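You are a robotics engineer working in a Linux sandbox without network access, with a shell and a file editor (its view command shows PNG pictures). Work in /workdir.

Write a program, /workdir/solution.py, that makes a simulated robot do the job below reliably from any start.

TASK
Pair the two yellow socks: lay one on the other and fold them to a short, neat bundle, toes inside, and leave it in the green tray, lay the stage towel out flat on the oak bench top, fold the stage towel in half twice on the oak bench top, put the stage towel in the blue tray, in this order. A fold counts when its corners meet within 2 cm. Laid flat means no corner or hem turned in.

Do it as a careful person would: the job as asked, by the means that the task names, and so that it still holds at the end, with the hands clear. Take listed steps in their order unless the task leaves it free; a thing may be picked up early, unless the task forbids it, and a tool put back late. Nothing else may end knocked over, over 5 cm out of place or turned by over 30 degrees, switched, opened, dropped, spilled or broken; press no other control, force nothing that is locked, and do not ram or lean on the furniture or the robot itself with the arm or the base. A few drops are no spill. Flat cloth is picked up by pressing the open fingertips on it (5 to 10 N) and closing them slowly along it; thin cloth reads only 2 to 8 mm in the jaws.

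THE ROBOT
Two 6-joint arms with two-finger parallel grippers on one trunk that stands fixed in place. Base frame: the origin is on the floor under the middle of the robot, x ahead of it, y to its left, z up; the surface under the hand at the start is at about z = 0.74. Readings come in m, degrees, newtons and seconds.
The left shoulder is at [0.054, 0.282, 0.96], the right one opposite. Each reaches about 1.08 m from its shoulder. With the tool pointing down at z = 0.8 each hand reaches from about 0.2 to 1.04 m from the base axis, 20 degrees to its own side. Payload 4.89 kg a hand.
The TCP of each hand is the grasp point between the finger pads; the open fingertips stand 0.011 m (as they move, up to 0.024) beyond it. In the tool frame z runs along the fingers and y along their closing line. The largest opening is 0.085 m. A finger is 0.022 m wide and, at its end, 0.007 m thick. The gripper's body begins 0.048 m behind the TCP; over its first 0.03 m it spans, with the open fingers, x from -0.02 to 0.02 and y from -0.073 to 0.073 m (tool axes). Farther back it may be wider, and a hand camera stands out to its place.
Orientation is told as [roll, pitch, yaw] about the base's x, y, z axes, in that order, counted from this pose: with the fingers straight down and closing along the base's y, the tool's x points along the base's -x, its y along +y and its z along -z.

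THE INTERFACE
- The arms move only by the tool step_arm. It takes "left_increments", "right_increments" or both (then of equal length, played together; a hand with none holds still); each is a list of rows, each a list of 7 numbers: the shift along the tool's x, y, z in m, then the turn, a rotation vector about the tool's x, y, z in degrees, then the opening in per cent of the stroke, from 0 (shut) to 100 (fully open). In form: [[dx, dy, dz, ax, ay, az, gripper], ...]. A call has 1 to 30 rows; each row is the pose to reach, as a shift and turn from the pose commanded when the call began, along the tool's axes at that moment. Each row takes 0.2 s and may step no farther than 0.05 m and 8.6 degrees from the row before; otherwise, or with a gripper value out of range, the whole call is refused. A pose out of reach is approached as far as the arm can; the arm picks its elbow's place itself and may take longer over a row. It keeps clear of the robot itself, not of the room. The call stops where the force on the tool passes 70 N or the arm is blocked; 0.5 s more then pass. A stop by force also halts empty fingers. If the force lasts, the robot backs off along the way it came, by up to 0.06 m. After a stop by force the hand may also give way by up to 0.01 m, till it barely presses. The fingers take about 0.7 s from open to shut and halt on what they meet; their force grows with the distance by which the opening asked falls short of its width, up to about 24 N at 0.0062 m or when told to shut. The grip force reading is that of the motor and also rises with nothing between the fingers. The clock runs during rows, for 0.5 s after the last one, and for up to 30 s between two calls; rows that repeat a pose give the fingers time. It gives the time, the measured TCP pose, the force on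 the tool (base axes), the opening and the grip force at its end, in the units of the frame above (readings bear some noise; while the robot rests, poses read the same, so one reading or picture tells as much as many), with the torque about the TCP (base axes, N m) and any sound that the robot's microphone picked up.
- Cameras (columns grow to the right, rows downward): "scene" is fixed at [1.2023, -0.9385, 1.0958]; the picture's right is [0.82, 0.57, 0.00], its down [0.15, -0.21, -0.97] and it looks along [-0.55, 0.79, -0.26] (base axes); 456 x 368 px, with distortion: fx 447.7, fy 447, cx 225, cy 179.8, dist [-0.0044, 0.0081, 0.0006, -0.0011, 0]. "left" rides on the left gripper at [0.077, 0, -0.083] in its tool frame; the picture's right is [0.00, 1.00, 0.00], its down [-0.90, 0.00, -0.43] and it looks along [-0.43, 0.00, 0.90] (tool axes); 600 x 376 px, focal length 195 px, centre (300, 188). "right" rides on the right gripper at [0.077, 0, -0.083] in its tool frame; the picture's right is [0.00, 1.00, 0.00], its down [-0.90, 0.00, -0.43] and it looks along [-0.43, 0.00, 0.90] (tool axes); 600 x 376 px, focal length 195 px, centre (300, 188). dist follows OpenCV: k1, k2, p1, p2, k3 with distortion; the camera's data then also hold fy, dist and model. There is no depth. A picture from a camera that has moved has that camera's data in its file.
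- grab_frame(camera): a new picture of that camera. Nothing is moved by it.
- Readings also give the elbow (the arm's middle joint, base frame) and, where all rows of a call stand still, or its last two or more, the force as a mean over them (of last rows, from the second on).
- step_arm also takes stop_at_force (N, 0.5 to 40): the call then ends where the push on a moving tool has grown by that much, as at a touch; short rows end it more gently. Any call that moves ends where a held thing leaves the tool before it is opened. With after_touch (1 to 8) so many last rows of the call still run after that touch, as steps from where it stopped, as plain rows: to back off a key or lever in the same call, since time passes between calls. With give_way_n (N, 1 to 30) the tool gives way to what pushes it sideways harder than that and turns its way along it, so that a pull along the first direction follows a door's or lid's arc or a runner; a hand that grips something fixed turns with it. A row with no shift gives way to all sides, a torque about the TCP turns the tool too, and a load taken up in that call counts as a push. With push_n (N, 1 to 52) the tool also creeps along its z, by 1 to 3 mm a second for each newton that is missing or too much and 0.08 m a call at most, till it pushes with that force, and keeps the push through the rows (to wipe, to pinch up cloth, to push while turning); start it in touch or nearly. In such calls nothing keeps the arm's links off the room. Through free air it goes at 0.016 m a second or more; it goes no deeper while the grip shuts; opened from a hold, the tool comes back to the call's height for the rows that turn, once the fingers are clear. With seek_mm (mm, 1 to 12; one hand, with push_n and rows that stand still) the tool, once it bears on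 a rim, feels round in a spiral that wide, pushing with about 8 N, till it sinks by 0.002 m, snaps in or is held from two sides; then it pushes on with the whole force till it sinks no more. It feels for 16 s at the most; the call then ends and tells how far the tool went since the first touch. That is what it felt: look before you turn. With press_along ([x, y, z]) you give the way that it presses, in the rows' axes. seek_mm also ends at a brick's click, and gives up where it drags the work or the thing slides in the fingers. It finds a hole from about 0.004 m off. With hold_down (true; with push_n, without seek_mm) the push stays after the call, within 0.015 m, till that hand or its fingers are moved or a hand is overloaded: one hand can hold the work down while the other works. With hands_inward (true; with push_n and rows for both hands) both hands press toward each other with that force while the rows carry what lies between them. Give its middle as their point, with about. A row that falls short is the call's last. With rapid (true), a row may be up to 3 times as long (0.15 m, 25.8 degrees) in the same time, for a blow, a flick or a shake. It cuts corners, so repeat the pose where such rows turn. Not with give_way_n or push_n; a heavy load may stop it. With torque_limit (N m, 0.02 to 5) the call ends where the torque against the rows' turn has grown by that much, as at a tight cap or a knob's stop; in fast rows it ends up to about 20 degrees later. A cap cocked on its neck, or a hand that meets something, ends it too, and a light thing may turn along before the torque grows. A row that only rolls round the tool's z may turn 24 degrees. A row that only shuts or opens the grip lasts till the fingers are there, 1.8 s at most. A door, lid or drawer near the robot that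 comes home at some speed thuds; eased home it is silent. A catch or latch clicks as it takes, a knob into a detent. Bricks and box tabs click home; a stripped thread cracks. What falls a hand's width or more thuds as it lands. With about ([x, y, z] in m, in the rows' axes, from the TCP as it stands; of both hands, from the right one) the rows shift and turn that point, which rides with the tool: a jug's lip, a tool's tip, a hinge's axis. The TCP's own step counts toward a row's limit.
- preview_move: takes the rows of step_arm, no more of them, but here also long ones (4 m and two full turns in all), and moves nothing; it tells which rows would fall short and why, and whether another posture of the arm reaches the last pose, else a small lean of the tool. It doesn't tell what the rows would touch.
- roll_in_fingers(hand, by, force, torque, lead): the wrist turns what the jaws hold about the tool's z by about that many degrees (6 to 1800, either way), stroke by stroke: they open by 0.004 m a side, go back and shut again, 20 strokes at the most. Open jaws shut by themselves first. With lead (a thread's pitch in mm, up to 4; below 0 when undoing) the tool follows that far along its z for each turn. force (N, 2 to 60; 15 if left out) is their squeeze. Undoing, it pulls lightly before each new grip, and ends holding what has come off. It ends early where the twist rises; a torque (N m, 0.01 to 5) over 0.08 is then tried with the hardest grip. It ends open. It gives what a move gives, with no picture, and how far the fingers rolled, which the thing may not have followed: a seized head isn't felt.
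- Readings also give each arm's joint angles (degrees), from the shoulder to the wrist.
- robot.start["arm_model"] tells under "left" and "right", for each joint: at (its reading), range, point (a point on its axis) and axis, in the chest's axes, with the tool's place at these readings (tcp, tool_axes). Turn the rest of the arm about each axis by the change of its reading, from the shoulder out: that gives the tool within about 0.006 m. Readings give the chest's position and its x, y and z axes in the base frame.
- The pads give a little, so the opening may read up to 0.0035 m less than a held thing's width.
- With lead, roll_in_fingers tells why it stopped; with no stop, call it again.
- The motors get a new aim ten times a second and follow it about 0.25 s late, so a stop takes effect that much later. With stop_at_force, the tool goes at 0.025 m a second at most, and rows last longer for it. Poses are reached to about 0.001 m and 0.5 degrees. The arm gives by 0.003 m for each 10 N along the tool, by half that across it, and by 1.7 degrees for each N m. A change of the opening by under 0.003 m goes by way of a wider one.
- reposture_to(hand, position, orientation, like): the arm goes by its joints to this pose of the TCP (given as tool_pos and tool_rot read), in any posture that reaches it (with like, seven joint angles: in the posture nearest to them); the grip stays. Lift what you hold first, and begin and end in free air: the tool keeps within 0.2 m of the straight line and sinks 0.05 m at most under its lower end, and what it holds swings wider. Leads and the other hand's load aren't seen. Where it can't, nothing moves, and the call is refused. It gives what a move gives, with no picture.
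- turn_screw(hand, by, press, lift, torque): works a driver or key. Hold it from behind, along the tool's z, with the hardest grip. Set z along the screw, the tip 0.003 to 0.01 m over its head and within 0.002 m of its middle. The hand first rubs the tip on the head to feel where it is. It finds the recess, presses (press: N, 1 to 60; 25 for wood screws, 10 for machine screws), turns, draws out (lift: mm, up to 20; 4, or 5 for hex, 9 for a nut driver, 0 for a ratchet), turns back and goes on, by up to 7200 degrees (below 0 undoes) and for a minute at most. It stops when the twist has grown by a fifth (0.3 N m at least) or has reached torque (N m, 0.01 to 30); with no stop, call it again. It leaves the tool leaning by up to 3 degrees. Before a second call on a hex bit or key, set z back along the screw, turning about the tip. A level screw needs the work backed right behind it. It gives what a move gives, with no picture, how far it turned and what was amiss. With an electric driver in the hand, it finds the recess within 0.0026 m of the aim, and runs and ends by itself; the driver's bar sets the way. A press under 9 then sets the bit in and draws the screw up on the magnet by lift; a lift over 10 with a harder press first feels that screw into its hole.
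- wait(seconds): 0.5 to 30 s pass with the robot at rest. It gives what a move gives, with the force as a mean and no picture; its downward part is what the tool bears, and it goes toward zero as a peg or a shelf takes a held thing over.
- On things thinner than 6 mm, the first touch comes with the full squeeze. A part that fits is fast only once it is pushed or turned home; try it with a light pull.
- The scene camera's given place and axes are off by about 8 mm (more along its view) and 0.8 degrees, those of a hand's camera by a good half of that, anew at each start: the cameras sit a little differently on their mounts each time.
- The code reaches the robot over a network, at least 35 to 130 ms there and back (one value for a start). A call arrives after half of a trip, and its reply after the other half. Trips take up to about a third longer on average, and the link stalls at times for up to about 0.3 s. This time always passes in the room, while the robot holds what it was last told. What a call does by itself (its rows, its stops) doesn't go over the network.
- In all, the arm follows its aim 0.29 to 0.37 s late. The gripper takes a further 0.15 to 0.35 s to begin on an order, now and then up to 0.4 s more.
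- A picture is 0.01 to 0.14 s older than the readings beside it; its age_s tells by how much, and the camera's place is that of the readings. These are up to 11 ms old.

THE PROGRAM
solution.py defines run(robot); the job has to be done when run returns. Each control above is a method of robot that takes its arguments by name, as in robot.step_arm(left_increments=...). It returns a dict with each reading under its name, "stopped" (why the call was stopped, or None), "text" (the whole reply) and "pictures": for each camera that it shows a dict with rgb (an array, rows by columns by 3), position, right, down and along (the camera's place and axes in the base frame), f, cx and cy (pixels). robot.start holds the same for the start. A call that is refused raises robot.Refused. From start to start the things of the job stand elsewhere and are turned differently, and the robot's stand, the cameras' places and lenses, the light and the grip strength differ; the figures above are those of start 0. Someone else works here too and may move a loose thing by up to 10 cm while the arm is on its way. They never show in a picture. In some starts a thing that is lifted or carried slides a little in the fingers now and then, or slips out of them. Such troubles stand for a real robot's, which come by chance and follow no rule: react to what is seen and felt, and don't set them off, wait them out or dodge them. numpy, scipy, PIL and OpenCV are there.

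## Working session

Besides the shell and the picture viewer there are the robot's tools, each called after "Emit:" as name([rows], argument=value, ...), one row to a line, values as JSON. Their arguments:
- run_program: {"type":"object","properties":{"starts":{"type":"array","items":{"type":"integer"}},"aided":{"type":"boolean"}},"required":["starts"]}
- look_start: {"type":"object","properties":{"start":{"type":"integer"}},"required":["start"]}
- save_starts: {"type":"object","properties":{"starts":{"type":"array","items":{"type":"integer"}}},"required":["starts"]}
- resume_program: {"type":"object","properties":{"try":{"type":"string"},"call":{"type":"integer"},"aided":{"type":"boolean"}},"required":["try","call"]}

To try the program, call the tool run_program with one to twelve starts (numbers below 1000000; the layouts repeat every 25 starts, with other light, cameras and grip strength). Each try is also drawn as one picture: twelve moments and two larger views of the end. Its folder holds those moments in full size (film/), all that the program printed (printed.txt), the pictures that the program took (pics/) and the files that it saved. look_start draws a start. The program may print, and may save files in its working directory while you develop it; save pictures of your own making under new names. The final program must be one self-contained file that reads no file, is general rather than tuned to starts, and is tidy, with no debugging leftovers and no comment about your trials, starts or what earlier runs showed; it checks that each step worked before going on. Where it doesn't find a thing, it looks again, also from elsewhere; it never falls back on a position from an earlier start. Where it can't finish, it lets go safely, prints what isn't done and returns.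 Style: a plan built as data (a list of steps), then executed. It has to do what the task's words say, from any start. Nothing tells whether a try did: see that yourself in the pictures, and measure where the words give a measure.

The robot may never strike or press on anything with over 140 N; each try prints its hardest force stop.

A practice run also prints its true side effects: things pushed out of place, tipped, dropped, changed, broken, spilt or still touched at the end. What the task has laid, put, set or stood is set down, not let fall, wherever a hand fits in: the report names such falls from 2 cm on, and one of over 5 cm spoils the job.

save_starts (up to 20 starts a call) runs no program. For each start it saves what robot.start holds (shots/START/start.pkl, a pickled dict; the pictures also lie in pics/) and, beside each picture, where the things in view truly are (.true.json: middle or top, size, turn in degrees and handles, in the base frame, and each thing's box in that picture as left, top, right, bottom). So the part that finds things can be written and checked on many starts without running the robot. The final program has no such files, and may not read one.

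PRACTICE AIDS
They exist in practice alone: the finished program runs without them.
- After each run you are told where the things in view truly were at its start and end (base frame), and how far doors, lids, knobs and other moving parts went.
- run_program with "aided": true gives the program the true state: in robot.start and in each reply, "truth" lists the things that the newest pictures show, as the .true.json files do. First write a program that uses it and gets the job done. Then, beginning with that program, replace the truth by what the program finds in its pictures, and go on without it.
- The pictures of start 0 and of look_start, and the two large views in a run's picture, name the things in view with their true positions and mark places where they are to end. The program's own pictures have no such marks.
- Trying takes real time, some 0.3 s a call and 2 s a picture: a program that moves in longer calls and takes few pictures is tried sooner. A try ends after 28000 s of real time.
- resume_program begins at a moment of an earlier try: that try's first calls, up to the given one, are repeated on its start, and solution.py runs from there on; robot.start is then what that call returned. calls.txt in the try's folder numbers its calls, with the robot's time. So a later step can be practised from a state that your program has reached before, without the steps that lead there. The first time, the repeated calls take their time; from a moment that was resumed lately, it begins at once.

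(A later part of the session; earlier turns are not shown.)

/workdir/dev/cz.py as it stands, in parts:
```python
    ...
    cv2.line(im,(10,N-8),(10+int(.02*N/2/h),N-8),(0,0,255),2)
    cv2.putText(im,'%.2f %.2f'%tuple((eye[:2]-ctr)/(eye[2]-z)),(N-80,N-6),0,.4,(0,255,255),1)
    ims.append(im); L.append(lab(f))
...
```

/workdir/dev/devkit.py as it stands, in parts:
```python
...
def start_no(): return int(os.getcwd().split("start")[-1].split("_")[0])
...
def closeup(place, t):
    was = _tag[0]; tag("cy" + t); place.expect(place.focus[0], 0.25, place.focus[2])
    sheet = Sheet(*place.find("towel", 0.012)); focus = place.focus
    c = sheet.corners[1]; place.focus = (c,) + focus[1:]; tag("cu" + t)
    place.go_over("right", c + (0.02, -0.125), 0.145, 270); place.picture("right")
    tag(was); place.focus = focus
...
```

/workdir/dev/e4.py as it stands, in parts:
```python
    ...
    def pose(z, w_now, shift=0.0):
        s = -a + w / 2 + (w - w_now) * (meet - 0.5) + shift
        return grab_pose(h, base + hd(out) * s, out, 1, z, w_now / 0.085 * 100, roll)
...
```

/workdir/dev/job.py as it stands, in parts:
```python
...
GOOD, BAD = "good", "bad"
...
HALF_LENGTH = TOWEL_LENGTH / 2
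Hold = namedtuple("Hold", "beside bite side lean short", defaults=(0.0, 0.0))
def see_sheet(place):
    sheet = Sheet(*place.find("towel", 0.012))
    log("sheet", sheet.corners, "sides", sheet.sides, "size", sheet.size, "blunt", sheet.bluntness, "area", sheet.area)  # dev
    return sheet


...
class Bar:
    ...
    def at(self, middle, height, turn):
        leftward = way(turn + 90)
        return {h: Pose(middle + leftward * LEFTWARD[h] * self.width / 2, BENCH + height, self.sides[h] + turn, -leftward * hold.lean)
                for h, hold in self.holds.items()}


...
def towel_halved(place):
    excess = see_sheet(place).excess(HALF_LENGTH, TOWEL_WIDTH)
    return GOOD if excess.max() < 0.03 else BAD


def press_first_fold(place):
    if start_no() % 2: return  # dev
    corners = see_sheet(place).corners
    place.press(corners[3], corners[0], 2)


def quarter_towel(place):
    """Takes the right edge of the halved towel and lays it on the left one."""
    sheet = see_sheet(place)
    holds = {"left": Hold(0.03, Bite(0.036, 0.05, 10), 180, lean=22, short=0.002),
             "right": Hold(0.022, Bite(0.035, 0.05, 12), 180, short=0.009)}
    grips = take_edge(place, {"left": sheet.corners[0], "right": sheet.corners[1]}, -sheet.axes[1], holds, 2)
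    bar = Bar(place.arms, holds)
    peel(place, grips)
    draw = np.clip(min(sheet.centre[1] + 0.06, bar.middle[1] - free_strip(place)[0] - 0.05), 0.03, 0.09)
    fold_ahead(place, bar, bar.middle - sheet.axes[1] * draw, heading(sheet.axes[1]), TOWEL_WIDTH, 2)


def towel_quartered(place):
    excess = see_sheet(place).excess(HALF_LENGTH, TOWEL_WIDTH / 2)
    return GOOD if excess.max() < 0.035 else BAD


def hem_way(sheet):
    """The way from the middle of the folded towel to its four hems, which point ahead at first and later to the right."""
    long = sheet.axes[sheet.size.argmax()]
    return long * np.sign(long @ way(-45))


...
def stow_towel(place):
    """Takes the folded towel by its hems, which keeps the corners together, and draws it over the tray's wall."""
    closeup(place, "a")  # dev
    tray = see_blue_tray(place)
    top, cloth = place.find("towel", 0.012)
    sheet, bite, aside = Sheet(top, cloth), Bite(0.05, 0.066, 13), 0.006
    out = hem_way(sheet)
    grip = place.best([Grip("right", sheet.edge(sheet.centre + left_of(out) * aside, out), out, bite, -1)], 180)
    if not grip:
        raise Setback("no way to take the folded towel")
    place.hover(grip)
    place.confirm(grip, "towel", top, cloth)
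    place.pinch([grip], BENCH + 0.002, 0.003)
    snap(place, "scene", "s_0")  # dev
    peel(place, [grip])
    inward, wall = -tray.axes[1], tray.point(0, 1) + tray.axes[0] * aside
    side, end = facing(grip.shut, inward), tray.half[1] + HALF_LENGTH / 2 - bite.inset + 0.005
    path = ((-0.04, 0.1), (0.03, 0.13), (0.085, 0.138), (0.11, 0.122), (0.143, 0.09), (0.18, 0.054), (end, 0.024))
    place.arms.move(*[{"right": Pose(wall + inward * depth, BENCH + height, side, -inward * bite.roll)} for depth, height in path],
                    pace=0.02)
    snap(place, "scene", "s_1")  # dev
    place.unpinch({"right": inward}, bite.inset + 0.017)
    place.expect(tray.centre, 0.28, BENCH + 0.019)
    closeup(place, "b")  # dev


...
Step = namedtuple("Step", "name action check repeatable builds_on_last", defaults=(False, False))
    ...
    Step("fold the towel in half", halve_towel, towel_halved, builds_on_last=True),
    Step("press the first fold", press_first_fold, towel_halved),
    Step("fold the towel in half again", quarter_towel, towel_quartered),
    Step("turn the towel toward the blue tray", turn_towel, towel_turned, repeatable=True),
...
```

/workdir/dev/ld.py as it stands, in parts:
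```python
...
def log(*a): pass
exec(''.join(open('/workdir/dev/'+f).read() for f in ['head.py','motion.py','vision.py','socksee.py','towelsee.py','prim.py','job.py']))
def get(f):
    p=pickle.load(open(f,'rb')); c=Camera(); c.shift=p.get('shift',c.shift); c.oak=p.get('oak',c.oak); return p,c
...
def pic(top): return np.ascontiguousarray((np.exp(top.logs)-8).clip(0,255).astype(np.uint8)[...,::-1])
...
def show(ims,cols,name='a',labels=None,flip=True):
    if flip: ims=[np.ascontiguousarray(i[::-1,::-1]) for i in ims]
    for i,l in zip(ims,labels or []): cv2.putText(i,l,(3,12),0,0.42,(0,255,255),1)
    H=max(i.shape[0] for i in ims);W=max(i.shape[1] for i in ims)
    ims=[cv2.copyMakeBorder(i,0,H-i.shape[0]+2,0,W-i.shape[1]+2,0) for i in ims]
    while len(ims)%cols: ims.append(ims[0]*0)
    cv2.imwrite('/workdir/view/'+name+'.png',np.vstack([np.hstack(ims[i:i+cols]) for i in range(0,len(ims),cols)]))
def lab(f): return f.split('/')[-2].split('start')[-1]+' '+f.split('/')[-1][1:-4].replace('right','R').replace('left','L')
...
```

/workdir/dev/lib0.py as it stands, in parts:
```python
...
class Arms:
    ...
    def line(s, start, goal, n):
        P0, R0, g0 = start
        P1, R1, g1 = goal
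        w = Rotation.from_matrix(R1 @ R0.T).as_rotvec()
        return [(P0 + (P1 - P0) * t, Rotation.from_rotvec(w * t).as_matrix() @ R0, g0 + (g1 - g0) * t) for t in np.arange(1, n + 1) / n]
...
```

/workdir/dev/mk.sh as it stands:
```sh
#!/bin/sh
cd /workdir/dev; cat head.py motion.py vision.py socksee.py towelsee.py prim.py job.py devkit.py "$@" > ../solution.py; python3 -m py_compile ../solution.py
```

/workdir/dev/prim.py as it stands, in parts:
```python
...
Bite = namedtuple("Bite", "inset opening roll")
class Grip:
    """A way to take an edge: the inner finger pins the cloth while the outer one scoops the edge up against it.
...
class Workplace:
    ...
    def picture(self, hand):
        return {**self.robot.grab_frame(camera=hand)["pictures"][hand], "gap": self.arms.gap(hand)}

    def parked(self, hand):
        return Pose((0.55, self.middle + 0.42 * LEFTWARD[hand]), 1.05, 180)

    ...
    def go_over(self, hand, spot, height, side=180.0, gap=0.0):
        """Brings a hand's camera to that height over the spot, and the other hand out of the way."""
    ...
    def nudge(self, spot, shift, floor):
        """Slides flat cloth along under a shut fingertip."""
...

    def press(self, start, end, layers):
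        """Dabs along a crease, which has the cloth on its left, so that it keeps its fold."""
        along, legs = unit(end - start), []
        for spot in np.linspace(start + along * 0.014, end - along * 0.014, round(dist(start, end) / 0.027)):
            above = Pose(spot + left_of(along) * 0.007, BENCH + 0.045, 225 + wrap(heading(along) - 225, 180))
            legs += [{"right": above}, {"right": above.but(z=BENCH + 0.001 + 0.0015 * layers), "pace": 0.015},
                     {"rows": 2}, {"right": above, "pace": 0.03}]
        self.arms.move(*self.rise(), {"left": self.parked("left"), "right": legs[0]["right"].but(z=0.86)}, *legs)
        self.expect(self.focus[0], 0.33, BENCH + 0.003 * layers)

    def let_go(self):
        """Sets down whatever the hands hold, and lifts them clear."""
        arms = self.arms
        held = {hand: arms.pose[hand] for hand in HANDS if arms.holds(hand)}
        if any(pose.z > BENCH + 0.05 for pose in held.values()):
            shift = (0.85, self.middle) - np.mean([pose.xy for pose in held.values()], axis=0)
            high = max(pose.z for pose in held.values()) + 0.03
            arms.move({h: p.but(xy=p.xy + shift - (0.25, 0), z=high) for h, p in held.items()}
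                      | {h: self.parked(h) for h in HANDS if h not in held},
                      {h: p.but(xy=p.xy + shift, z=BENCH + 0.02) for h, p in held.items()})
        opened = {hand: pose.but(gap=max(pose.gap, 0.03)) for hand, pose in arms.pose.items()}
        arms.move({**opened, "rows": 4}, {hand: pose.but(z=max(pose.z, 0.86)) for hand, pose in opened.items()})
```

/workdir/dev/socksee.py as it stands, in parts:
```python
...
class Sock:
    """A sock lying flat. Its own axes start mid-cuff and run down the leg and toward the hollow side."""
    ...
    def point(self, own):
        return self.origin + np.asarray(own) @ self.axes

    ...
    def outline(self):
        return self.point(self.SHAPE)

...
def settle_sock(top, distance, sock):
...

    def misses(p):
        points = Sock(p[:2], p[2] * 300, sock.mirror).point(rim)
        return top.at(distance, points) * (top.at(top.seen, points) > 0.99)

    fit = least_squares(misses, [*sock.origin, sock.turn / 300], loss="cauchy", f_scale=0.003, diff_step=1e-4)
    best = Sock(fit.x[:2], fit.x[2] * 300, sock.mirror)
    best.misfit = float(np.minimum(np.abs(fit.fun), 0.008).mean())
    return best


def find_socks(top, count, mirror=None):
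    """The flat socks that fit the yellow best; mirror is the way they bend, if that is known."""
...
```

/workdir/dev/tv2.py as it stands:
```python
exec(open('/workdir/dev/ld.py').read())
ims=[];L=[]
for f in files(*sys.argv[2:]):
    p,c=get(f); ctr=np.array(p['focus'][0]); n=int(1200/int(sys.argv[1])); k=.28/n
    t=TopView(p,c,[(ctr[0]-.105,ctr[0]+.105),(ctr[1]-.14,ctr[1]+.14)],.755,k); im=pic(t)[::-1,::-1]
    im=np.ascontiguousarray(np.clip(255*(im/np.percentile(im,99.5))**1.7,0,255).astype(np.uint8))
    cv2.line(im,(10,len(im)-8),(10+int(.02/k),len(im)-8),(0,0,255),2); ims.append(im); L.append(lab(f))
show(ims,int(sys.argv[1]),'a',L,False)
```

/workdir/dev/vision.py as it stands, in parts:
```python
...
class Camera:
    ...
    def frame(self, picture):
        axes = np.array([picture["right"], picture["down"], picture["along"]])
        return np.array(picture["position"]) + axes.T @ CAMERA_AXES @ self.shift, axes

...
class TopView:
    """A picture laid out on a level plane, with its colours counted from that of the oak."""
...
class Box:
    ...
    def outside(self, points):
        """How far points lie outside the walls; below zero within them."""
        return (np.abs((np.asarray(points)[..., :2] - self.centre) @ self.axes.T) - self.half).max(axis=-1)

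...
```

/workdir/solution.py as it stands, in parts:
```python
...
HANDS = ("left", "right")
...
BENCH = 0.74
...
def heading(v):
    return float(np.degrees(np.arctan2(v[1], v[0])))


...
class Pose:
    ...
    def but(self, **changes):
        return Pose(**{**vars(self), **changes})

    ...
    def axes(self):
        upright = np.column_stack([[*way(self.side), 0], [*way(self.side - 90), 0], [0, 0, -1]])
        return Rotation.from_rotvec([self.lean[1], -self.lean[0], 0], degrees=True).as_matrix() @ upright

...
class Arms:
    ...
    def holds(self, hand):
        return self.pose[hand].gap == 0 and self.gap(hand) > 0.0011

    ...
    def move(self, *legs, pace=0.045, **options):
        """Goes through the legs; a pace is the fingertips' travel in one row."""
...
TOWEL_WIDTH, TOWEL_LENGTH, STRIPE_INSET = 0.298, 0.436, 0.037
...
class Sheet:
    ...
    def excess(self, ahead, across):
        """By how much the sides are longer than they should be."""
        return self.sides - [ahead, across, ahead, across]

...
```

```bash
cd /workdir/dev; for f in job prim socksee devkit towelsee; do cp $f.py old/${f}_046.py; done
python3 - <<'E'
import re
def sub(f,a,b):
    s=open(f).read(); assert s.count(a)==1,(f,a,s.count(a)); open(f,'w').write(s.replace(a,b))
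sub('socksee.py','''    def misses(p):
        points = Sock(p[:2], p[2] * 300, sock.mirror).point(rim)
        return top.at(distance, points) * (top.at(top.seen, points) > 0.99)

    fit = least_squares(misses, [*sock.origin, sock.turn / 300], loss="cauchy", f_scale=0.003, diff_step=1e-4)
    best = Sock(fit.x[:2], fit.x[2] * 300, sock.mirror)
    best.misfit = float(np.minimum(np.abs(fit.fun), 0.008).mean())
    return best
''','''    def moved(p):
        return Sock(sock.origin + p[:2], sock.turn + 300 * p[2], sock.mirror)

    def misses(p):
        points = moved(p).point(rim)
        return np.where(top.at(top.seen, points) > 0.99, top.at(distance, points), 0.002)

    fit = least_squares(misses, np.zeros(3), lambda p: np.transpose([(misses(p + d) - misses(p - d)) / 0.001 for d in np.eye(3) * 0.0005]),
                        bounds=(-0.05, 0.05), loss="cauchy", f_scale=0.003, x_scale=0.01)
    best = moved(fit.x)
    best.misfit = float(np.minimum(np.abs(fit.fun), 0.008).mean())
    return best
''')
E
cat > t20.py <<'E'
exec(open('/workdir/dev/ld.py').read())
new=(settle_sock,)
src=open('/workdir/dev/old/socksee_046.py').read(); ns=dict(globals()); exec(src,ns)
import time
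n=0
for d in sorted(glob.glob('/workdir/runs/0[234]*_start*')):
    for tag,count,k in (('stack_socks',2,0),('fold_toes',1,0)):
        fs=sorted(glob.glob(d+'/v*_'+tag+'.pkl'))
        if not fs: continue
        f=fs[0] if count==2 else sorted(glob.glob(d+'/v*_stack_socks.pkl'))[-1]
        p,c=get(f); ctr=np.array(p['focus'][0]); top=TopView(p,c,[(.53,1.08),(ctr[1]-.36,ctr[1]+.36)],.743)
        a=ns['find_socks'](top,count); b=find_socks(top,count); n+=1
        for s,t in zip(a,b):
            e=np.linalg.norm(s.outline()-t.outline(),axis=1).max()
            if e>.003 or len(a)!=len(b): print(d[-12:],tag,round(e,3),s.origin.round(3),round(s.turn),s.mirror,round(s.misfit,4),'->',t.origin.round(3),round(t.turn),t.mirror,round(t.misfit,4))
print(n)
E
time python3 t20.py
```

```text
031_start138 fold_toes 1.07 [ 0.032 -0.293] -14 -1 0.0 -> [0.892 0.242] 255 1 0.0022
116
real	1m1.862s
user	1m1.326s
sys	0m0.291s
```

```bash
cd /workdir/dev; python3 - <<'E'
exec(open('/workdir/dev/ld.py').read())
src=open('/workdir/dev/old/socksee_046.py').read(); ns=dict(globals()); exec(src,ns)
f=sorted(glob.glob('/workdir/runs/046_start180/v*_stack_socks.pkl'))[0]
p,c=get(f); ctr=np.array(p['focus'][0])
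for fr in (.5525,.553,.5535):
  top=TopView(p,c,[(fr-.025,fr+.53),(ctr[1]-.36,ctr[1]+.36)],.743)
  for fn in (ns['find_socks'],find_socks): print([(t.origin.round(3),round(t.turn),t.mirror,round(t.misfit,4)) for t in fn(top,2)])
E
for d in /workdir/runs/0[34]*_start*; do [ -f $d/log.txt ] && python3 - $d <<'E'
import sys,re,ast,numpy as np
t=open(sys.argv[1]+'/log.txt').read()
m=re.search(r"^(\{'(?:basket|blue|green).*\}) ",t,re.M)
if m and '== quarter' in t and '== halve' in t:
    b=ast.literal_eval(m.group(1))
    def sh(tag):
        s=re.search(r"^sheet (\[\[.*?\]\])",t[t.index(tag):],re.M); return np.array(ast.literal_eval(s.group(1)))
    def wall(n,x,sg):
        c,s,a=b[n]; a=np.radians(a); return c[1]+sg*s[1]/2/np.cos(a)+(x-c[0])*np.tan(a)
    f,h=sh('== halve'),sh('== quarter')
    print(sys.argv[1][-12:],'flat: blue %.3f green %.3f basket near %.3f far %.3f'%(f[0,1]-wall('blue',f[0,0],1),f[1,1]-wall('green',f[1,0],1),wall('basket',f[3,0],-1)-f[3,1],wall('basket',f[2,0],-1)-f[2,1]),' halved: blue %.3f %.3f basket %.3f %.3f'%(h[0,1]-wall('blue',h[0,0],1),h[1,1]-wall('blue',h[1,0],1),wall('basket',h[3,0],-1)-h[3,1],wall('basket',h[2,0],-1)-h[2,1]))
E
done
```

```text
[(array([ 0.947, -0.275]), 79, 1, 0.0016), (array([ 0.671, -0.217]), 103, -1, 0.0014)]
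[(array([ 0.947, -0.275]), 79, 1, 0.0016), (array([ 0.671, -0.217]), 103, -1, 0.0014)]
[(array([ 0.948, -0.275]), 79, 1, 0.0016), (array([0.278, 0.171]), -53, 1, 0.0012)]
[(array([ 0.947, -0.275]), 79, 1, 0.0016), (array([ 0.671, -0.217]), 103, -1, 0.0014)]
[(array([ 0.948, -0.274]), 79, 1, 0.0016), (array([0.316, 0.096]), -63, 1, 0.0014)]
[(array([ 0.948, -0.274]), 79, 1, 0.0016), (array([ 0.671, -0.217]), 103, -1, 0.0014)]
030_start112 flat: blue 0.063 green 0.077 basket near 0.075 far 0.081  halved: blue 0.061 0.063 basket 0.072 0.079
030_start113 flat: blue 0.087 green 0.092 basket near 0.119 far 0.100  halved: blue 0.101 0.129 basket 0.104 0.079
030_start115 flat: blue 0.142 green 0.084 basket near 0.133 far 0.099  halved: blue 0.142 0.128 basket 0.124 0.098
030_start116 flat: blue 0.111 green 0.087 basket near 0.100 far 0.127  halved: blue 0.120 0.109 basket 0.084 0.087
030_start118 flat: blue 0.091 green 0.102 basket near 0.143 far 0.101  halved: blue 0.093 0.108 basket 0.132 0.099
030_start120 flat: blue 0.108 green 0.100 basket near 0.101 far 0.111  halved: blue 0.120 0.112 basket 0.098 0.101
030_start121 flat: blue 0.070 green 0.077 basket near 0.117 far 0.081  halved: blue 0.071 0.064 basket 0.112 0.093
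030_start123 flat: blue 0.150 green 0.114 basket near 0.127 far 0.114  halved: blue 0.154 0.163 basket 0.119 0.107
031_start124 flat: blue 0.106 green 0.118 basket near 0.114 far 0.126  halved: blue 0.115 0.122 basket 0.107 0.099
031_start128 flat: blue 0.132 green 0.097 basket near 0.082 far 0.089  halved: blue 0.139 0.155 basket 0.069 0.052
031_start131 flat: blue 0.089 green 0.065 basket near 0.081 far 0.120  halved: blue 0.102 0.110 basket 0.071 0.074
031_start132 flat: blue 0.094 green 0.102 basket near 0.076 far 0.083  halved: blue 0.102 0.071 basket 0.060 0.064
031_start133 flat: blue 0.038 green 0.086 basket near 0.124 far 0.128  halved: blue 0.060 0.067 basket 0.110 0.100
031_start138 flat: blue 0.100 green 0.084 basket near 0.120 far 0.117  halved: blue 0.115 0.127 basket 0.102 0.080
031_start139 flat: blue 0.075 green 0.078 basket near 0.154 far 0.111  halved: blue 0.088 0.093 basket 0.132 0.101
031_start140 flat: blue 0.135 green 0.102 basket near 0.126 far 0.089  halved: blue 0.135 0.129 basket 0.133 0.108
031_start142 flat: blue 0.155 green 0.082 basket near 0.046 far 0.054  halved: blue 0.150 0.162 basket 0.041 0.038
031_start144 flat: blue 0.102 green 0.149 basket near 0.122 far 0.089  halved: blue 0.114 0.137 basket 0.108 0.074
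031_start147 flat: blue 0.085 green 0.114 basket near 0.118 far 0.110  halved: blue 0.091 0.095 basket 0.108 0.087
032_start150 flat: blue 0.093 green 0.068 basket near 0.154 far 0.122  halved: blue 0.091 0.094 basket 0.143 0.131
032_start151 flat: blue 0.059 green 0.111 basket near 0.074 far 0.093  halved: blue 0.067 0.080 basket 0.062 0.069
032_start153 flat: blue 0.104 green 0.087 basket near 0.106 far 0.102  halved: blue 0.103 0.115 basket 0.104 0.094
032_start154 flat: blue 0.079 green 0.114 basket near 0.123 far 0.118  halved: blue 0.075 0.062 basket 0.114 0.110
032_start157 flat: blue 0.087 green 0.086 basket near 0.081 far 0.092  halved: blue 0.085 0.065 basket 0.071 0.068
032_start158 flat: blue 0.062 green 0.132 basket near 0.100 far 0.084  halved: blue 0.067 0.094 basket 0.089 0.078
032_start163 flat: blue 0.084 green 0.088 basket near 0.128 far 0.105  halved: blue 0.084 0.095 basket 0.122 0.106
032_start165 flat: blue 0.133 green 0.097 basket near 0.138 far 0.088  halved: blue 0.136 0.128 basket 0.125 0.092
032_start169 flat: blue 0.094 green 0.108 basket near 0.122 far 0.121  halved: blue 0.095 0.102 basket 0.115 0.107
032_start170 flat: blue 0.097 green 0.071 basket near 0.117 far 0.138  halved: blue 0.091 0.087 basket 0.113 0.117
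032_start171 flat: blue 0.063 green 0.072 basket near 0.118 far 0.087  halved: blue 0.066 0.060 basket 0.108 0.090
032_start174 flat: blue 0.114 green 0.142 basket near 0.080 far 0.080  halved: blue 0.118 0.142 basket 0.070 0.056
046_start175 flat: blue 0.124 green 0.100 basket near 0.134 far 0.089  halved: blue 0.121 0.136 basket 0.122 0.094
046_start177 flat: blue 0.092 green 0.092 basket near 0.082 far 0.136  halved: blue 0.081 0.073 basket 0.082 0.099
046_start178 flat: blue 0.094 green 0.101 basket near 0.116 far 0.082  halved: blue 0.099 0.130 basket 0.102 0.084
046_start181 flat: blue 0.088 green 0.069 basket near 0.080 far 0.120  halved: blue 0.092 0.093 basket 0.070 0.084
046_start182 flat: blue 0.085 green 0.085 basket near 0.087 far 0.095  halved: blue 0.071 0.039 basket 0.093 0.106
046_start183 flat: blue 0.041 green 0.106 basket near 0.117 far 0.103  halved: blue 0.038 0.068 basket 0.114 0.101
046_start184 flat: blue 0.067 green 0.142 basket near 0.099 far 0.089  halved: blue 0.066 0.074 basket 0.090 0.081
046_start185 flat: blue 0.085 green 0.089 basket near 0.094 far 0.108  halved: blue 0.091 0.117 basket 0.085 0.093
046_start188 flat: blue 0.086 green 0.068 basket near 0.115 far 0.119  halved: blue 0.081 0.080 basket 0.110 0.106
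046_start190 flat: blue 0.137 green 0.088 basket near 0.141 far 0.095  halved: blue 0.154 0.130 basket 0.112 0.086
046_start191 flat: blue 0.122 green 0.128 basket near 0.091 far 0.088  halved: blue 0.130 0.122 basket 0.074 0.063
```

```bash
cd /workdir/dev; python3 - <<'E'
def sub(f,a,b):
    s=open(f).read(); assert s.count(a)==1,(f,a,s.count(a)); open(f,'w').write(s.replace(a,b))
sub('job.py','''def press_first_fold(place):
    if start_no() % 2: return  # dev
    corners = see_sheet(place).corners
    place.press(corners[3], corners[0], 2)
''','''def room_beside(place, sheet):
    """How far the towel's right edge lies from the trays."""
    return min(place.boxes[name].outside(sheet.corners[:2]).min() for name in ("blue", "green"))


def clear_towel(place):
    """Slides the halved towel to the left if a tray would be in the way of the fingers."""
    sheet = see_sheet(place)
    room = room_beside(place, sheet)
    log("room", room)  # dev
    if start_no() % 4 == 0 and place.wary: room = min(room, 0.045)  # dev
    if room < 0.055:
        place.nudge(sheet.centre + sheet.axes[1] * 0.1, sheet.axes[1] * min(0.07 - room, 0.06), BENCH + 0.004)


def towel_clear(place):
    return GOOD if room_beside(place, see_sheet(place)) > 0.05 else BAD
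''')
sub('job.py','''    Step("press the first fold", press_first_fold, towel_halved),
''','''    Step("slide the towel clear of the trays", clear_towel, towel_clear, repeatable=True),
''')
sub('job.py','''    Step("fold the towel in half again", quarter_towel, towel_quartered),''','''    Step("fold the towel in half again", quarter_towel, towel_quartered, builds_on_last=True),''')
sub('job.py','''    excess = see_sheet(place).excess(HALF_LENGTH, TOWEL_WIDTH)
    return GOOD if excess.max() < 0.03 else BAD''','''    excess = see_sheet(place).excess(HALF_LENGTH, TOWEL_WIDTH)
    return GOOD if np.abs(excess).max() < 0.03 else BAD''')
sub('job.py','''    excess = see_sheet(place).excess(HALF_LENGTH, TOWEL_WIDTH / 2)
    return GOOD if excess.max() < 0.035 else BAD''','''    excess = see_sheet(place).excess(HALF_LENGTH, TOWEL_WIDTH / 2)
    return GOOD if np.abs(excess).max() < 0.035 else BAD''')
sub('job.py','''    holds = {"left": Hold(0.03, Bite(0.036, 0.05, 10), 180, lean=22, short=0.002),
             "right": Hold(0.022, Bite(0.035, 0.05, 12), 180, short=0.009)}
''','''    holds = {"left": Hold(0.03, Bite(0.036, 0.05, 10), 180, lean=22, short=0.008),
             "right": Hold(0.022, Bite(0.035, 0.05, 12), 180, short=0.008)}
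''')
sub('job.py','''heading(sheet.axes[1]), TOWEL_WIDTH, 2)''','''heading(sheet.axes[1]), TOWEL_WIDTH, 2, 0.006)''')
sub('job.py','''    out = hem_way(sheet)
    grip = place.best([Grip("right", sheet.edge''','''    aside = (0.006, 0.018, -0.004)[start_no() % 3]  # dev
    out = hem_way(sheet)
    grip = place.best([Grip("right", sheet.edge''')
s=open('prim.py').read(); a=s.index('    def press(self'); b=s.index('    def let_go')
s=s[:a]+'''    def let_go(self):
        """Sets down whatever the hands hold, and lifts them clear."""
        arms = self.arms
        held = {hand: arms.pose[hand] for hand in HANDS if arms.holds(hand)}
        if any(pose.z > BENCH + 0.05 for pose in held.values()):
            shift = (0.85, self.middle) - np.mean([pose.xy for pose in held.values()], axis=0)
            high = max(pose.z for pose in held.values()) + 0.03
            try:
                arms.move({h: p.but(xy=p.xy + shift - (0.25, 0), z=high) for h, p in held.items()}
                          | {h: self.parked(h) for h in HANDS if h not in held},
                          {h: p.but(xy=p.xy + shift, z=BENCH + 0.02) for h, p in held.items()})
            except Setback:
                arms.move({h: arms.pose[h].but(z=BENCH + 0.02) for h in held}, pace=0.02, stop_at_force=8.0)
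        opened = {hand: pose.but(gap=max(pose.gap, 0.03)) for hand, pose in arms.pose.items()}
        arms.move({**opened, "rows": 4}, {hand: pose.but(z=max(pose.z, 0.86)) for hand, pose in opened.items()})
'''
open('prim.py','w').write(s)
sub('devkit.py','''place.go_over("right", c + (0.02, -0.125), 0.145, 270); place.picture("right")''','''place.go_over("right", c + (-0.005, -0.115), 0.148, 180); place.picture("right")''')
E
sed -n 100,181p vision.py; ./mk.sh; python3 -c "import ast;ast.parse(open('/workdir/solution.py').read())"
```

```text
        return cv2.morphologyEx(mask, cv2.MORPH_OPEN, disc(round(clear / self.cell))) > 0

    def coloured(self, name):
        red, yellow, light = self.red, self.yellow, self.light
        return self.tidy({
            "oak": (np.abs(red) < 0.12) & (np.abs(yellow) < 0.17) & (light > -0.9),
            "sock": (yellow > 0.22) & (np.abs(red) < 0.2) & (light > -0.9),
            "blue": (red < -0.33) & (yellow < -0.42) & (light > -1.5),
            "green": (red < -0.3) & (yellow > -0.25) & (light > -1.7),
            "grey": (np.abs(yellow - self.grey()) < 0.055) & (np.abs(red + 0.23) < 0.11) & (light > -1.3),
        }[name])

    def grey(self):
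        """The tint of the basket, the coldest of the neutral things."""
        neutral = self.seen & (np.abs(self.red + 0.23) < 0.1) & (np.abs(self.yellow + 0.41) < 0.13) & (self.light > -1)
        return np.percentile(self.yellow[neutral], 30) if neutral.any() else -0.39

    def area(self, mask):
        return mask.sum() * self.cell ** 2

    def cut_off(self, mask):
        """The share of a shape's edge that borders on the unseen."""
        edge = (cv2.dilate(mask.astype(np.uint8), disc(2)) > 0) & ~mask
        return (edge & ~self.seen).sum() / max(edge.sum(), 1)

    def outline(self, mask):
        lines, _ = cv2.findContours(mask.astype(np.uint8), cv2.RETR_EXTERNAL, cv2.CHAIN_APPROX_NONE)
        return self.origin + max(lines, key=len)[:, 0, ::-1] * self.cell

    def filled(self, polygon):
        mask = np.zeros(self.seen.shape, np.uint8)
        corners = np.round((np.asarray(polygon) - self.origin)[:, ::-1] / self.cell * 16).astype(np.int32)
        return cv2.fillPoly(mask, [corners], 1, shift=4) > 0

    def at(self, values, points):
        index = np.moveaxis((np.asarray(points) - self.origin) / self.cell, -1, 0)
        return map_coordinates(values.astype(np.float32), index, order=1, mode="nearest")


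class Box:
    """An open box on the bench. Its first axis points away from the robot, its second to the left."""

    def __init__(self, points, height):
        (x, y), (a, b), angle = cv2.minAreaRect(np.asarray(points, np.float32) * 1000)
        turn = wrap(angle, 90)
        self.centre, self.top = np.array([x, y]) / 1000, BENCH + height
        self.axes = np.array([way(turn), way(turn + 90)])
        self.half = np.array([a, b] if abs(wrap(angle - turn, 180)) < 45 else [b, a]) / 2000

    def point(self, ahead, left, margin=0.0):
        return self.centre + ((self.half + margin) * [ahead, left]) @ self.axes

    def outside(self, points):
        """How far points lie outside the walls; below zero within them."""
        return (np.abs((np.asarray(points)[..., :2] - self.centre) @ self.axes.T) - self.half).max(axis=-1)

    def clearance(self, points):
        return np.maximum(np.abs(self.outside(points) + 0.003) - 0.003, points[..., 2] - self.top).min()


def find_box(picture, camera, colour, height, least):
    """The box of that colour: what shows it both at the height of its rim and at that of its foot."""
    rim, foot = (TopView(picture, camera, ((BENCH_X[0], 1.2), (-1.0, 1.0)), BENCH + z, 0.003) for z in (height, 0.002))
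    hulls = []
    for top in (rim, foot):
        parts = parts_of(top.coloured(colour))
        if not parts:
            return None
        hulls.append(top.filled(cv2.convexHull(top.outline(parts[0]).astype(np.float32))[:, 0]))
    mask = hulls[0] & hulls[1]
    if rim.area(mask) < least:
        return None
    box = Box(rim.outline(mask), height)
    return box if rim.area(mask) > 0.88 * 4 * box.half.prod() else None


def find_front(picture, camera, y):
    """How far ahead the oak begins, or None."""
    top = TopView(picture, camera, ((0.4, 0.7), (y - 0.2, y + 0.2)), BENCH, 0.001)
    rise = np.where(top.seen[:-4] & top.seen[4:] & (np.abs(top.light[4:]) < 0.4), top.light[4:] - top.light[:-4], 0)
    profile = np.median(rise, axis=1)
    return top.grid[profile.argmax() + 4, 0, 0] + 0.002 if profile.max() > 0.2 else None
```

```bash
cd /workdir/dev; python3 - <<'E'
def sub(f,a,b):
    s=open(f).read(); assert s.count(a)==1,(f,a,s.count(a)); open(f,'w').write(s.replace(a,b))
sub('job.py','''    return GOOD if room_beside(place, see_sheet(place)) > 0.05 else BAD''','''    return towel_halved(place) if room_beside(place, see_sheet(place)) > 0.05 else BAD''')
E
./mk.sh; python3 -m pyflakes ../solution.py 2>&1 | head
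```

```text
python3.13: No module named pyflakes
```

Emit:
run_program(starts=[192,193,194,195,196,197,198,199,204,206,208,212], aided=true)

```text
start 192: the program ran to its end; ended at 288 s after 153 calls; force stops 0; side effects: none; picture: runs/047_start192/film.png
truly, at the start (base frame, m): green tray inside top [0.945, -0.352, 0.744], turned -98.0 degrees; yellow sock middle [0.73, -0.098, 0.742]; yellow sock middle [0.939, -0.063, 0.743]; stage towel middle [0.809, 0.352, 0.768]; oak bench top top [0.949, -0.2, 0.74], turned -90.0 degrees; blue tray inside top [0.709, -0.496, 0.744], turned -88.0 degrees; blue tray middle [0.709, -0.496, 0.757], turned -88.0 degrees; green tray middle [0.945, -0.352, 0.757], turned -98.0 degrees
truly, at the end (base frame, m): green tray inside top [0.945, -0.352, 0.744], turned -98.0 degrees; yellow sock middle [0.932, -0.35, 0.758]; yellow sock middle [0.941, -0.354, 0.759]; stage towel middle [0.713, -0.497, 0.756]; oak bench top top [0.949, -0.2, 0.74], turned -90.0 degrees; blue tray inside top [0.709, -0.496, 0.744], turned -88.0 degrees; blue tray middle [0.709, -0.496, 0.757], turned -88.0 degrees; grey basket middle [0.812, 0.333, 0.775], turned -86.0 degrees

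start 193: the program ran to its end; ended at 278 s after 159 calls; force stops 0; side effects: none; picture: runs/047_start193/film.png
truly, at the start (base frame, m): yellow sock middle [0.89, -0.065, 0.742]; yellow sock middle [0.73, -0.059, 0.743]; stage towel middle [0.808, 0.352, 0.767]; oak bench top top [0.949, -0.2, 0.74], turned -90.0 degrees; blue tray inside top [0.705, -0.476, 0.744], turned -88.0 degrees; grey basket middle [0.834, 0.341, 0.775], turned -94.0 degrees; blue tray middle [0.705, -0.476, 0.757], turned -88.0 degrees
truly, at the end (base frame, m): green tray inside top [0.935, -0.43, 0.744], turned -93.0 degrees; yellow sock middle [0.938, -0.435, 0.759]; yellow sock middle [0.938, -0.433, 0.76]; stage towel middle [0.706, -0.469, 0.756]; oak bench top top [0.949, -0.2, 0.74], turned -90.0 degrees; blue tray inside top [0.705, -0.476, 0.744], turned -88.0 degrees; blue tray middle [0.705, -0.476, 0.757], turned -88.0 degrees; grey basket middle [0.833, 0.341, 0.775], turned -94.0 degrees

start 194: the program ran to its end; ended at 290 s after 155 calls; force stops 0; side effects: none; picture: runs/047_start194/film.png
truly, at the start (base frame, m): green tray inside top [0.943, -0.372, 0.744], turned -94.0 degrees; yellow sock middle [0.939, 0.017, 0.742]; yellow sock middle [0.68, -0.041, 0.743]; stage towel middle [0.809, 0.403, 0.768]; oak bench top top [0.949, -0.15, 0.74], turned -90.0 degrees; blue tray inside top [0.691, -0.416, 0.744], turned -90.0 degrees; grey basket middle [0.852, 0.404, 0.775], turned -90.0 degrees
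truly, at the end (base frame, m): green tray inside top [0.943, -0.372, 0.744], turned -94.0 degrees; yellow sock middle [0.945, -0.376, 0.76]; yellow sock middle [0.95, -0.376, 0.76]; stage towel middle [0.684, -0.412, 0.756]; oak bench top top [0.949, -0.15, 0.74], turned -90.0 degrees; blue tray inside top [0.691, -0.416, 0.744], turned -90.0 degrees; blue tray middle [0.691, -0.416, 0.757], turned -90.0 degrees; grey basket middle [0.842, 0.396, 0.775], turned -90.0 degrees

start 195: the program ran to its end; ended at 278 s after 153 calls; force stops 0; side effects: none; picture: runs/047_start195/film.png
truly, at the start (base frame, m): green tray inside top [0.936, -0.431, 0.744], turned -91.0 degrees; yellow sock middle [0.891, -0.078, 0.742]; yellow sock middle [0.729, -0.05, 0.743]; stage towel middle [0.809, 0.352, 0.767]; oak bench top top [0.949, -0.2, 0.74], turned -90.0 degrees; blue tray inside top [0.704, -0.49, 0.744], turned -90.0 degrees; grey basket middle [0.846, 0.329, 0.775], turned -88.0 degrees; blue tray middle [0.704, -0.49, 0.757], turned -90.0 degrees
truly, at the end (base frame, m): green tray inside top [0.936, -0.431, 0.744], turned -91.0 degrees; yellow sock middle [0.943, -0.43, 0.759]; yellow sock middle [0.939, -0.431, 0.76]; stage towel middle [0.703, -0.495, 0.756]; oak bench top top [0.949, -0.2, 0.74], turned -90.0 degrees; blue tray inside top [0.704, -0.49, 0.744], turned -90.0 degrees; blue tray middle [0.704, -0.49, 0.757], turned -90.0 degrees; grey basket middle [0.855, 0.327, 0.775], turned -87.0 degrees

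start 196: the program ran to its end; ended at 272 s after 152 calls; force stops 0; side effects: none; picture: runs/047_start196/film.png
truly, at the start (base frame, m): green tray inside top [0.942, -0.393, 0.744], turned -87.0 degrees; yellow sock middle [0.73, -0.06, 0.742]; yellow sock middle [0.94, -0.051, 0.743]; stage towel middle [0.809, 0.353, 0.768]; oak bench top top [0.949, -0.2, 0.74], turned -90.0 degrees; blue tray inside top [0.699, -0.416, 0.744], turned -90.0 degrees; grey basket middle [0.818, 0.352, 0.775], turned -95.0 degrees; blue tray middle [0.699, -0.416, 0.757], turned -90.0 degrees
truly, at the end (base frame, m): green tray inside top [0.942, -0.393, 0.744], turned -87.0 degrees; yellow sock middle [0.929, -0.387, 0.76]; yellow sock middle [0.923, -0.387, 0.76]; stage towel middle [0.707, -0.416, 0.756]; oak bench top top [0.949, -0.2, 0.74], turned -90.0 degrees; blue tray inside top [0.699, -0.416, 0.744], turned -90.0 degrees; blue tray middle [0.699, -0.416, 0.757], turned -90.0 degrees; grey basket middle [0.818, 0.354, 0.775], turned -95.0 degrees

start 197: the program ran to its end; ended at 292 s after 154 calls; force stops 0; side effects: none; picture: runs/047_start197/film.png
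truly, at the start (base frame, m): green tray inside top [0.93, -0.418, 0.744], turned -94.0 degrees; yellow sock middle [0.681, -0.082, 0.742]; yellow sock middle [0.939, -0.074, 0.743]; stage towel middle [0.81, 0.353, 0.767]; oak bench top top [0.949, -0.2, 0.74], turned -90.0 degrees; blue tray inside top [0.687, -0.449, 0.744], turned -88.0 degrees; blue tray middle [0.687, -0.449, 0.757], turned -88.0 degrees; grey basket middle [0.815, 0.356, 0.775], turned -90.0 degrees; green tray middle [0.93, -0.418, 0.757], turned -94.0 degrees
truly, at the end (base frame, m): yellow sock middle [0.94, -0.419, 0.759]; yellow sock middle [0.936, -0.42, 0.76]; stage towel middle [0.686, -0.453, 0.756]; oak bench top top [0.949, -0.2, 0.74], turned -90.0 degrees; blue tray inside top [0.687, -0.449, 0.744], turned -88.0 degrees; blue tray middle [0.687, -0.449, 0.757], turned -88.0 degrees; grey basket middle [0.816, 0.355, 0.775], turned -90.0 degrees

start 198: the program ran to its end; ended at 289 s after 153 calls; force stops 0; side effects: none; picture: runs/047_start198/film.png
truly, at the start (base frame, m): green tray inside top [0.944, -0.47, 0.744], turned -84.0 degrees; yellow sock middle [0.891, -0.095, 0.742]; yellow sock middle [0.68, -0.134, 0.743]; stage towel middle [0.808, 0.302, 0.768]; oak bench top top [0.949, -0.25, 0.74], turned -90.0 degrees; blue tray inside top [0.698, -0.552, 0.744], turned -89.0 degrees; blue tray middle [0.698, -0.552, 0.757], turned -89.0 degrees; green tray middle [0.944, -0.47, 0.757], turned -84.0 degrees
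truly, at the end (base frame, m): green tray inside top [0.944, -0.47, 0.744], turned -84.0 degrees; yellow sock middle [0.949, -0.475, 0.759]; yellow sock middle [0.943, -0.473, 0.76]; stage towel middle [0.702, -0.558, 0.756]; oak bench top top [0.949, -0.25, 0.74], turned -90.0 degrees; blue tray inside top [0.698, -0.553, 0.744], turned -89.0 degrees; blue tray middle [0.698, -0.553, 0.757], turned -89.0 degrees; grey basket middle [0.827, 0.326, 0.775], turned -89.0 degrees

start 199: the program ran to its end; ended at 269 s after 153 calls; force stops 0; side effects: none; picture: runs/047_start199/film.png
truly, at the start (base frame, m): green tray inside top [0.93, -0.38, 0.744], turned -90.0 degrees; yellow sock middle [0.729, -0.028, 0.742]; yellow sock middle [0.94, -0.012, 0.743]; stage towel middle [0.809, 0.402, 0.767]; oak bench top top [0.949, -0.15, 0.74], turned -90.0 degrees; blue tray inside top [0.707, -0.427, 0.744], turned -92.0 degrees; grey basket middle [0.816, 0.407, 0.775], turned -89.0 degrees; blue tray middle [0.707, -0.427, 0.757], turned -92.0 degrees
truly, at the end (base frame, m): green tray inside top [0.93, -0.38, 0.744], turned -90.0 degrees; yellow sock middle [0.917, -0.388, 0.758]; yellow sock middle [0.927, -0.389, 0.759]; stage towel middle [0.709, -0.43, 0.756]; oak bench top top [0.949, -0.15, 0.74], turned -90.0 degrees; blue tray inside top [0.707, -0.427, 0.744], turned -92.0 degrees; blue tray middle [0.707, -0.427, 0.757], turned -92.0 degrees; grey basket middle [0.816, 0.407, 0.775], turned -89.0 degrees

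start 204: the program ran to its end; ended at 281 s after 157 calls; force stops 0; side effects: none; picture: runs/047_start204/film.png
truly, at the start (base frame, m): green tray inside top [0.924, -0.422, 0.744], turned -91.0 degrees; yellow sock middle [0.729, -0.055, 0.742]; yellow sock middle [0.891, -0.069, 0.743]; stage towel middle [0.808, 0.353, 0.767]; oak bench top top [0.949, -0.2, 0.74], turned -90.0 degrees; blue tray inside top [0.701, -0.424, 0.744], turned -88.0 degrees; grey basket middle [0.848, 0.371, 0.775], turned -91.0 degrees; blue tray middle [0.701, -0.424, 0.757], turned -88.0 degrees; green tray middle [0.924, -0.422, 0.757], turned -91.0 degrees
truly, at the end (base frame, m): green tray inside top [0.924, -0.422, 0.744], turned -91.0 degrees; yellow sock middle [0.924, -0.424, 0.76]; yellow sock middle [0.927, -0.426, 0.76]; stage towel middle [0.698, -0.421, 0.756]; oak bench top top [0.949, -0.2, 0.74], turned -90.0 degrees; blue tray inside top [0.701, -0.424, 0.744], turned -88.0 degrees; blue tray middle [0.701, -0.424, 0.757], turned -88.0 degrees; grey basket middle [0.848, 0.371, 0.775], turned -91.0 degrees

start 206: the program ran to its end; ended at 279 s after 158 calls; force stops 0; side effects: none; picture: runs/047_start206/film.png
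truly, at the start (base frame, m): green tray inside top [0.928, -0.433, 0.744], turned -80.0 degrees; yellow sock middle [0.68, -0.08, 0.742]; yellow sock middle [0.939, -0.068, 0.742]; stage towel middle [0.809, 0.352, 0.768]; oak bench top top [0.949, -0.2, 0.74], turned -90.0 degrees; blue tray inside top [0.686, -0.483, 0.744], turned -91.0 degrees; grey basket middle [0.815, 0.314, 0.775], turned -86.0 degrees; blue tray middle [0.686, -0.483, 0.757], turned -91.0 degrees
truly, at the end (base frame, m): green tray inside top [0.928, -0.433, 0.744], turned -80.0 degrees; yellow sock middle [0.934, -0.438, 0.758]; yellow sock middle [0.923, -0.44, 0.759]; stage towel middle [0.676, -0.472, 0.757]; oak bench top top [0.949, -0.2, 0.74], turned -90.0 degrees; blue tray inside top [0.686, -0.483, 0.744], turned -91.0 degrees; blue tray middle [0.686, -0.483, 0.757], turned -91.0 degrees; grey basket middle [0.813, 0.314, 0.775], turned -86.0 degrees

start 208: the program ran to its end; ended at 302 s after 159 calls; force stops 0; side effects: none; picture: runs/047_start208/film.png
truly, at the start (base frame, m): green tray inside top [0.934, -0.298, 0.744], turned -93.0 degrees; yellow sock middle [0.73, 0.052, 0.742]; yellow sock middle [0.94, 0.028, 0.743]; stage towel middle [0.808, 0.453, 0.767]; oak bench top top [0.949, -0.1, 0.74], turned -90.0 degrees; blue tray inside top [0.692, -0.326, 0.744], turned -90.0 degrees; grey basket middle [0.816, 0.458, 0.775], turned -87.0 degrees; blue tray middle [0.692, -0.326, 0.757], turned -90.0 degrees
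truly, at the end (base frame, m): green tray inside top [0.934, -0.298, 0.744], turned -93.0 degrees; yellow sock middle [0.919, -0.298, 0.759]; yellow sock middle [0.926, -0.301, 0.76]; stage towel middle [0.698, -0.332, 0.756]; oak bench top top [0.949, -0.1, 0.74], turned -90.0 degrees; blue tray inside top [0.692, -0.326, 0.744], turned -90.0 degrees; blue tray middle [0.692, -0.326, 0.757], turned -90.0 degrees; grey basket middle [0.789, 0.436, 0.775], turned -87.0 degrees

start 212: the program ran to its end; ended at 312 s after 165 calls; force stops 0; side effects: none; picture: runs/047_start212/film.png
truly, at the start (base frame, m): green tray inside top [0.935, -0.39, 0.744], turned -93.0 degrees; yellow sock middle [0.729, -0.053, 0.742]; yellow sock middle [0.891, -0.062, 0.743]; stage towel middle [0.809, 0.352, 0.768]; oak bench top top [0.949, -0.2, 0.74], turned -90.0 degrees; blue tray inside top [0.693, -0.428, 0.744], turned -90.0 degrees; grey basket middle [0.839, 0.321, 0.775], turned -90.0 degrees; blue tray middle [0.693, -0.428, 0.757], turned -90.0 degrees
truly, at the end (base frame, m): green tray inside top [0.944, -0.415, 0.744], turned -88.0 degrees; yellow sock middle [0.949, -0.41, 0.758]; yellow sock middle [0.94, -0.414, 0.759]; stage towel middle [0.695, -0.426, 0.756]; oak bench top top [0.949, -0.2, 0.74], turned -90.0 degrees; blue tray inside top [0.693, -0.428, 0.744], turned -90.0 degrees; blue tray middle [0.693, -0.428, 0.757], turned -90.0 degrees; grey basket middle [0.839, 0.325, 0.775], turned -89.0 degrees
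```

```bash
cd /workdir/dev; cat /workdir/runs/047_start*/printed.txt; grep -H TROUBLE /workdir/runs/047_start*/log.txt; grep -H "VERDICT.*bad" /workdir/runs/047_start*/log.txt; python3 tv2.py 4 '047_start*/v*_cyb*'; cp ../view/a.png ../view/b.png; python3 tv2.py 4 '047_start*/v*_cya*'
```

```text
(no output)
```

View /workdir/view/b.png

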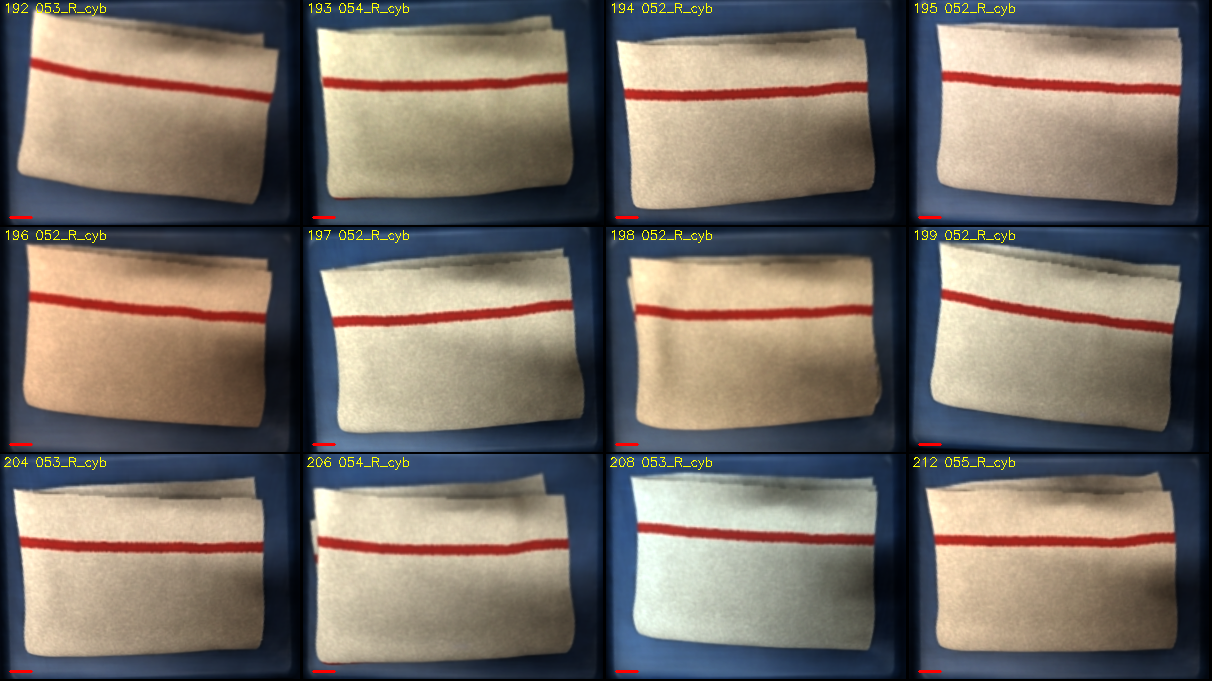

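```bash
cd /workdir/dev; cat > cu.py <<'E'
exec(open('/workdir/dev/ld.py').read())
ims=[];L=[]
for d in sorted(glob.glob('/workdir/runs/'+sys.argv[1])):
    for t in ('cua','cub'):
        for f in glob.glob(d+'/v*_'+t+'.pkl'):
            p,c=get(f); ctr=np.array(p['focus'][0])-(0.024,-0.004); h=.042; N=200; z=.75 if t=='cua' else .754
            tv=TopView(p,c,[(ctr[0]-h,ctr[0]+h),(ctr[1]-h,ctr[1]+h)],z,2*h/N); im=pic(tv)[::-1,::-1][:N,:N]
            im=np.ascontiguousarray(np.clip(255*(im/np.percentile(im,99.5))**1.3,0,255).astype(np.uint8))
            eye=c.frame(p)[0]
            cv2.line(im,(10,N-8),(10+int(.02*N/2/h),N-8),(0,0,255),2)
            cv2.putText(im,'%.2f %.2f'%tuple((eye[:2]-ctr)/(eye[2]-z)),(N-90,N-6),0,.4,(0,255,255),1)
            ims.append(im); L.append(lab(f))
show(ims,6,'b',L,False)
E
python3 cu.py '047_start*'
```

```text
(no output)
```

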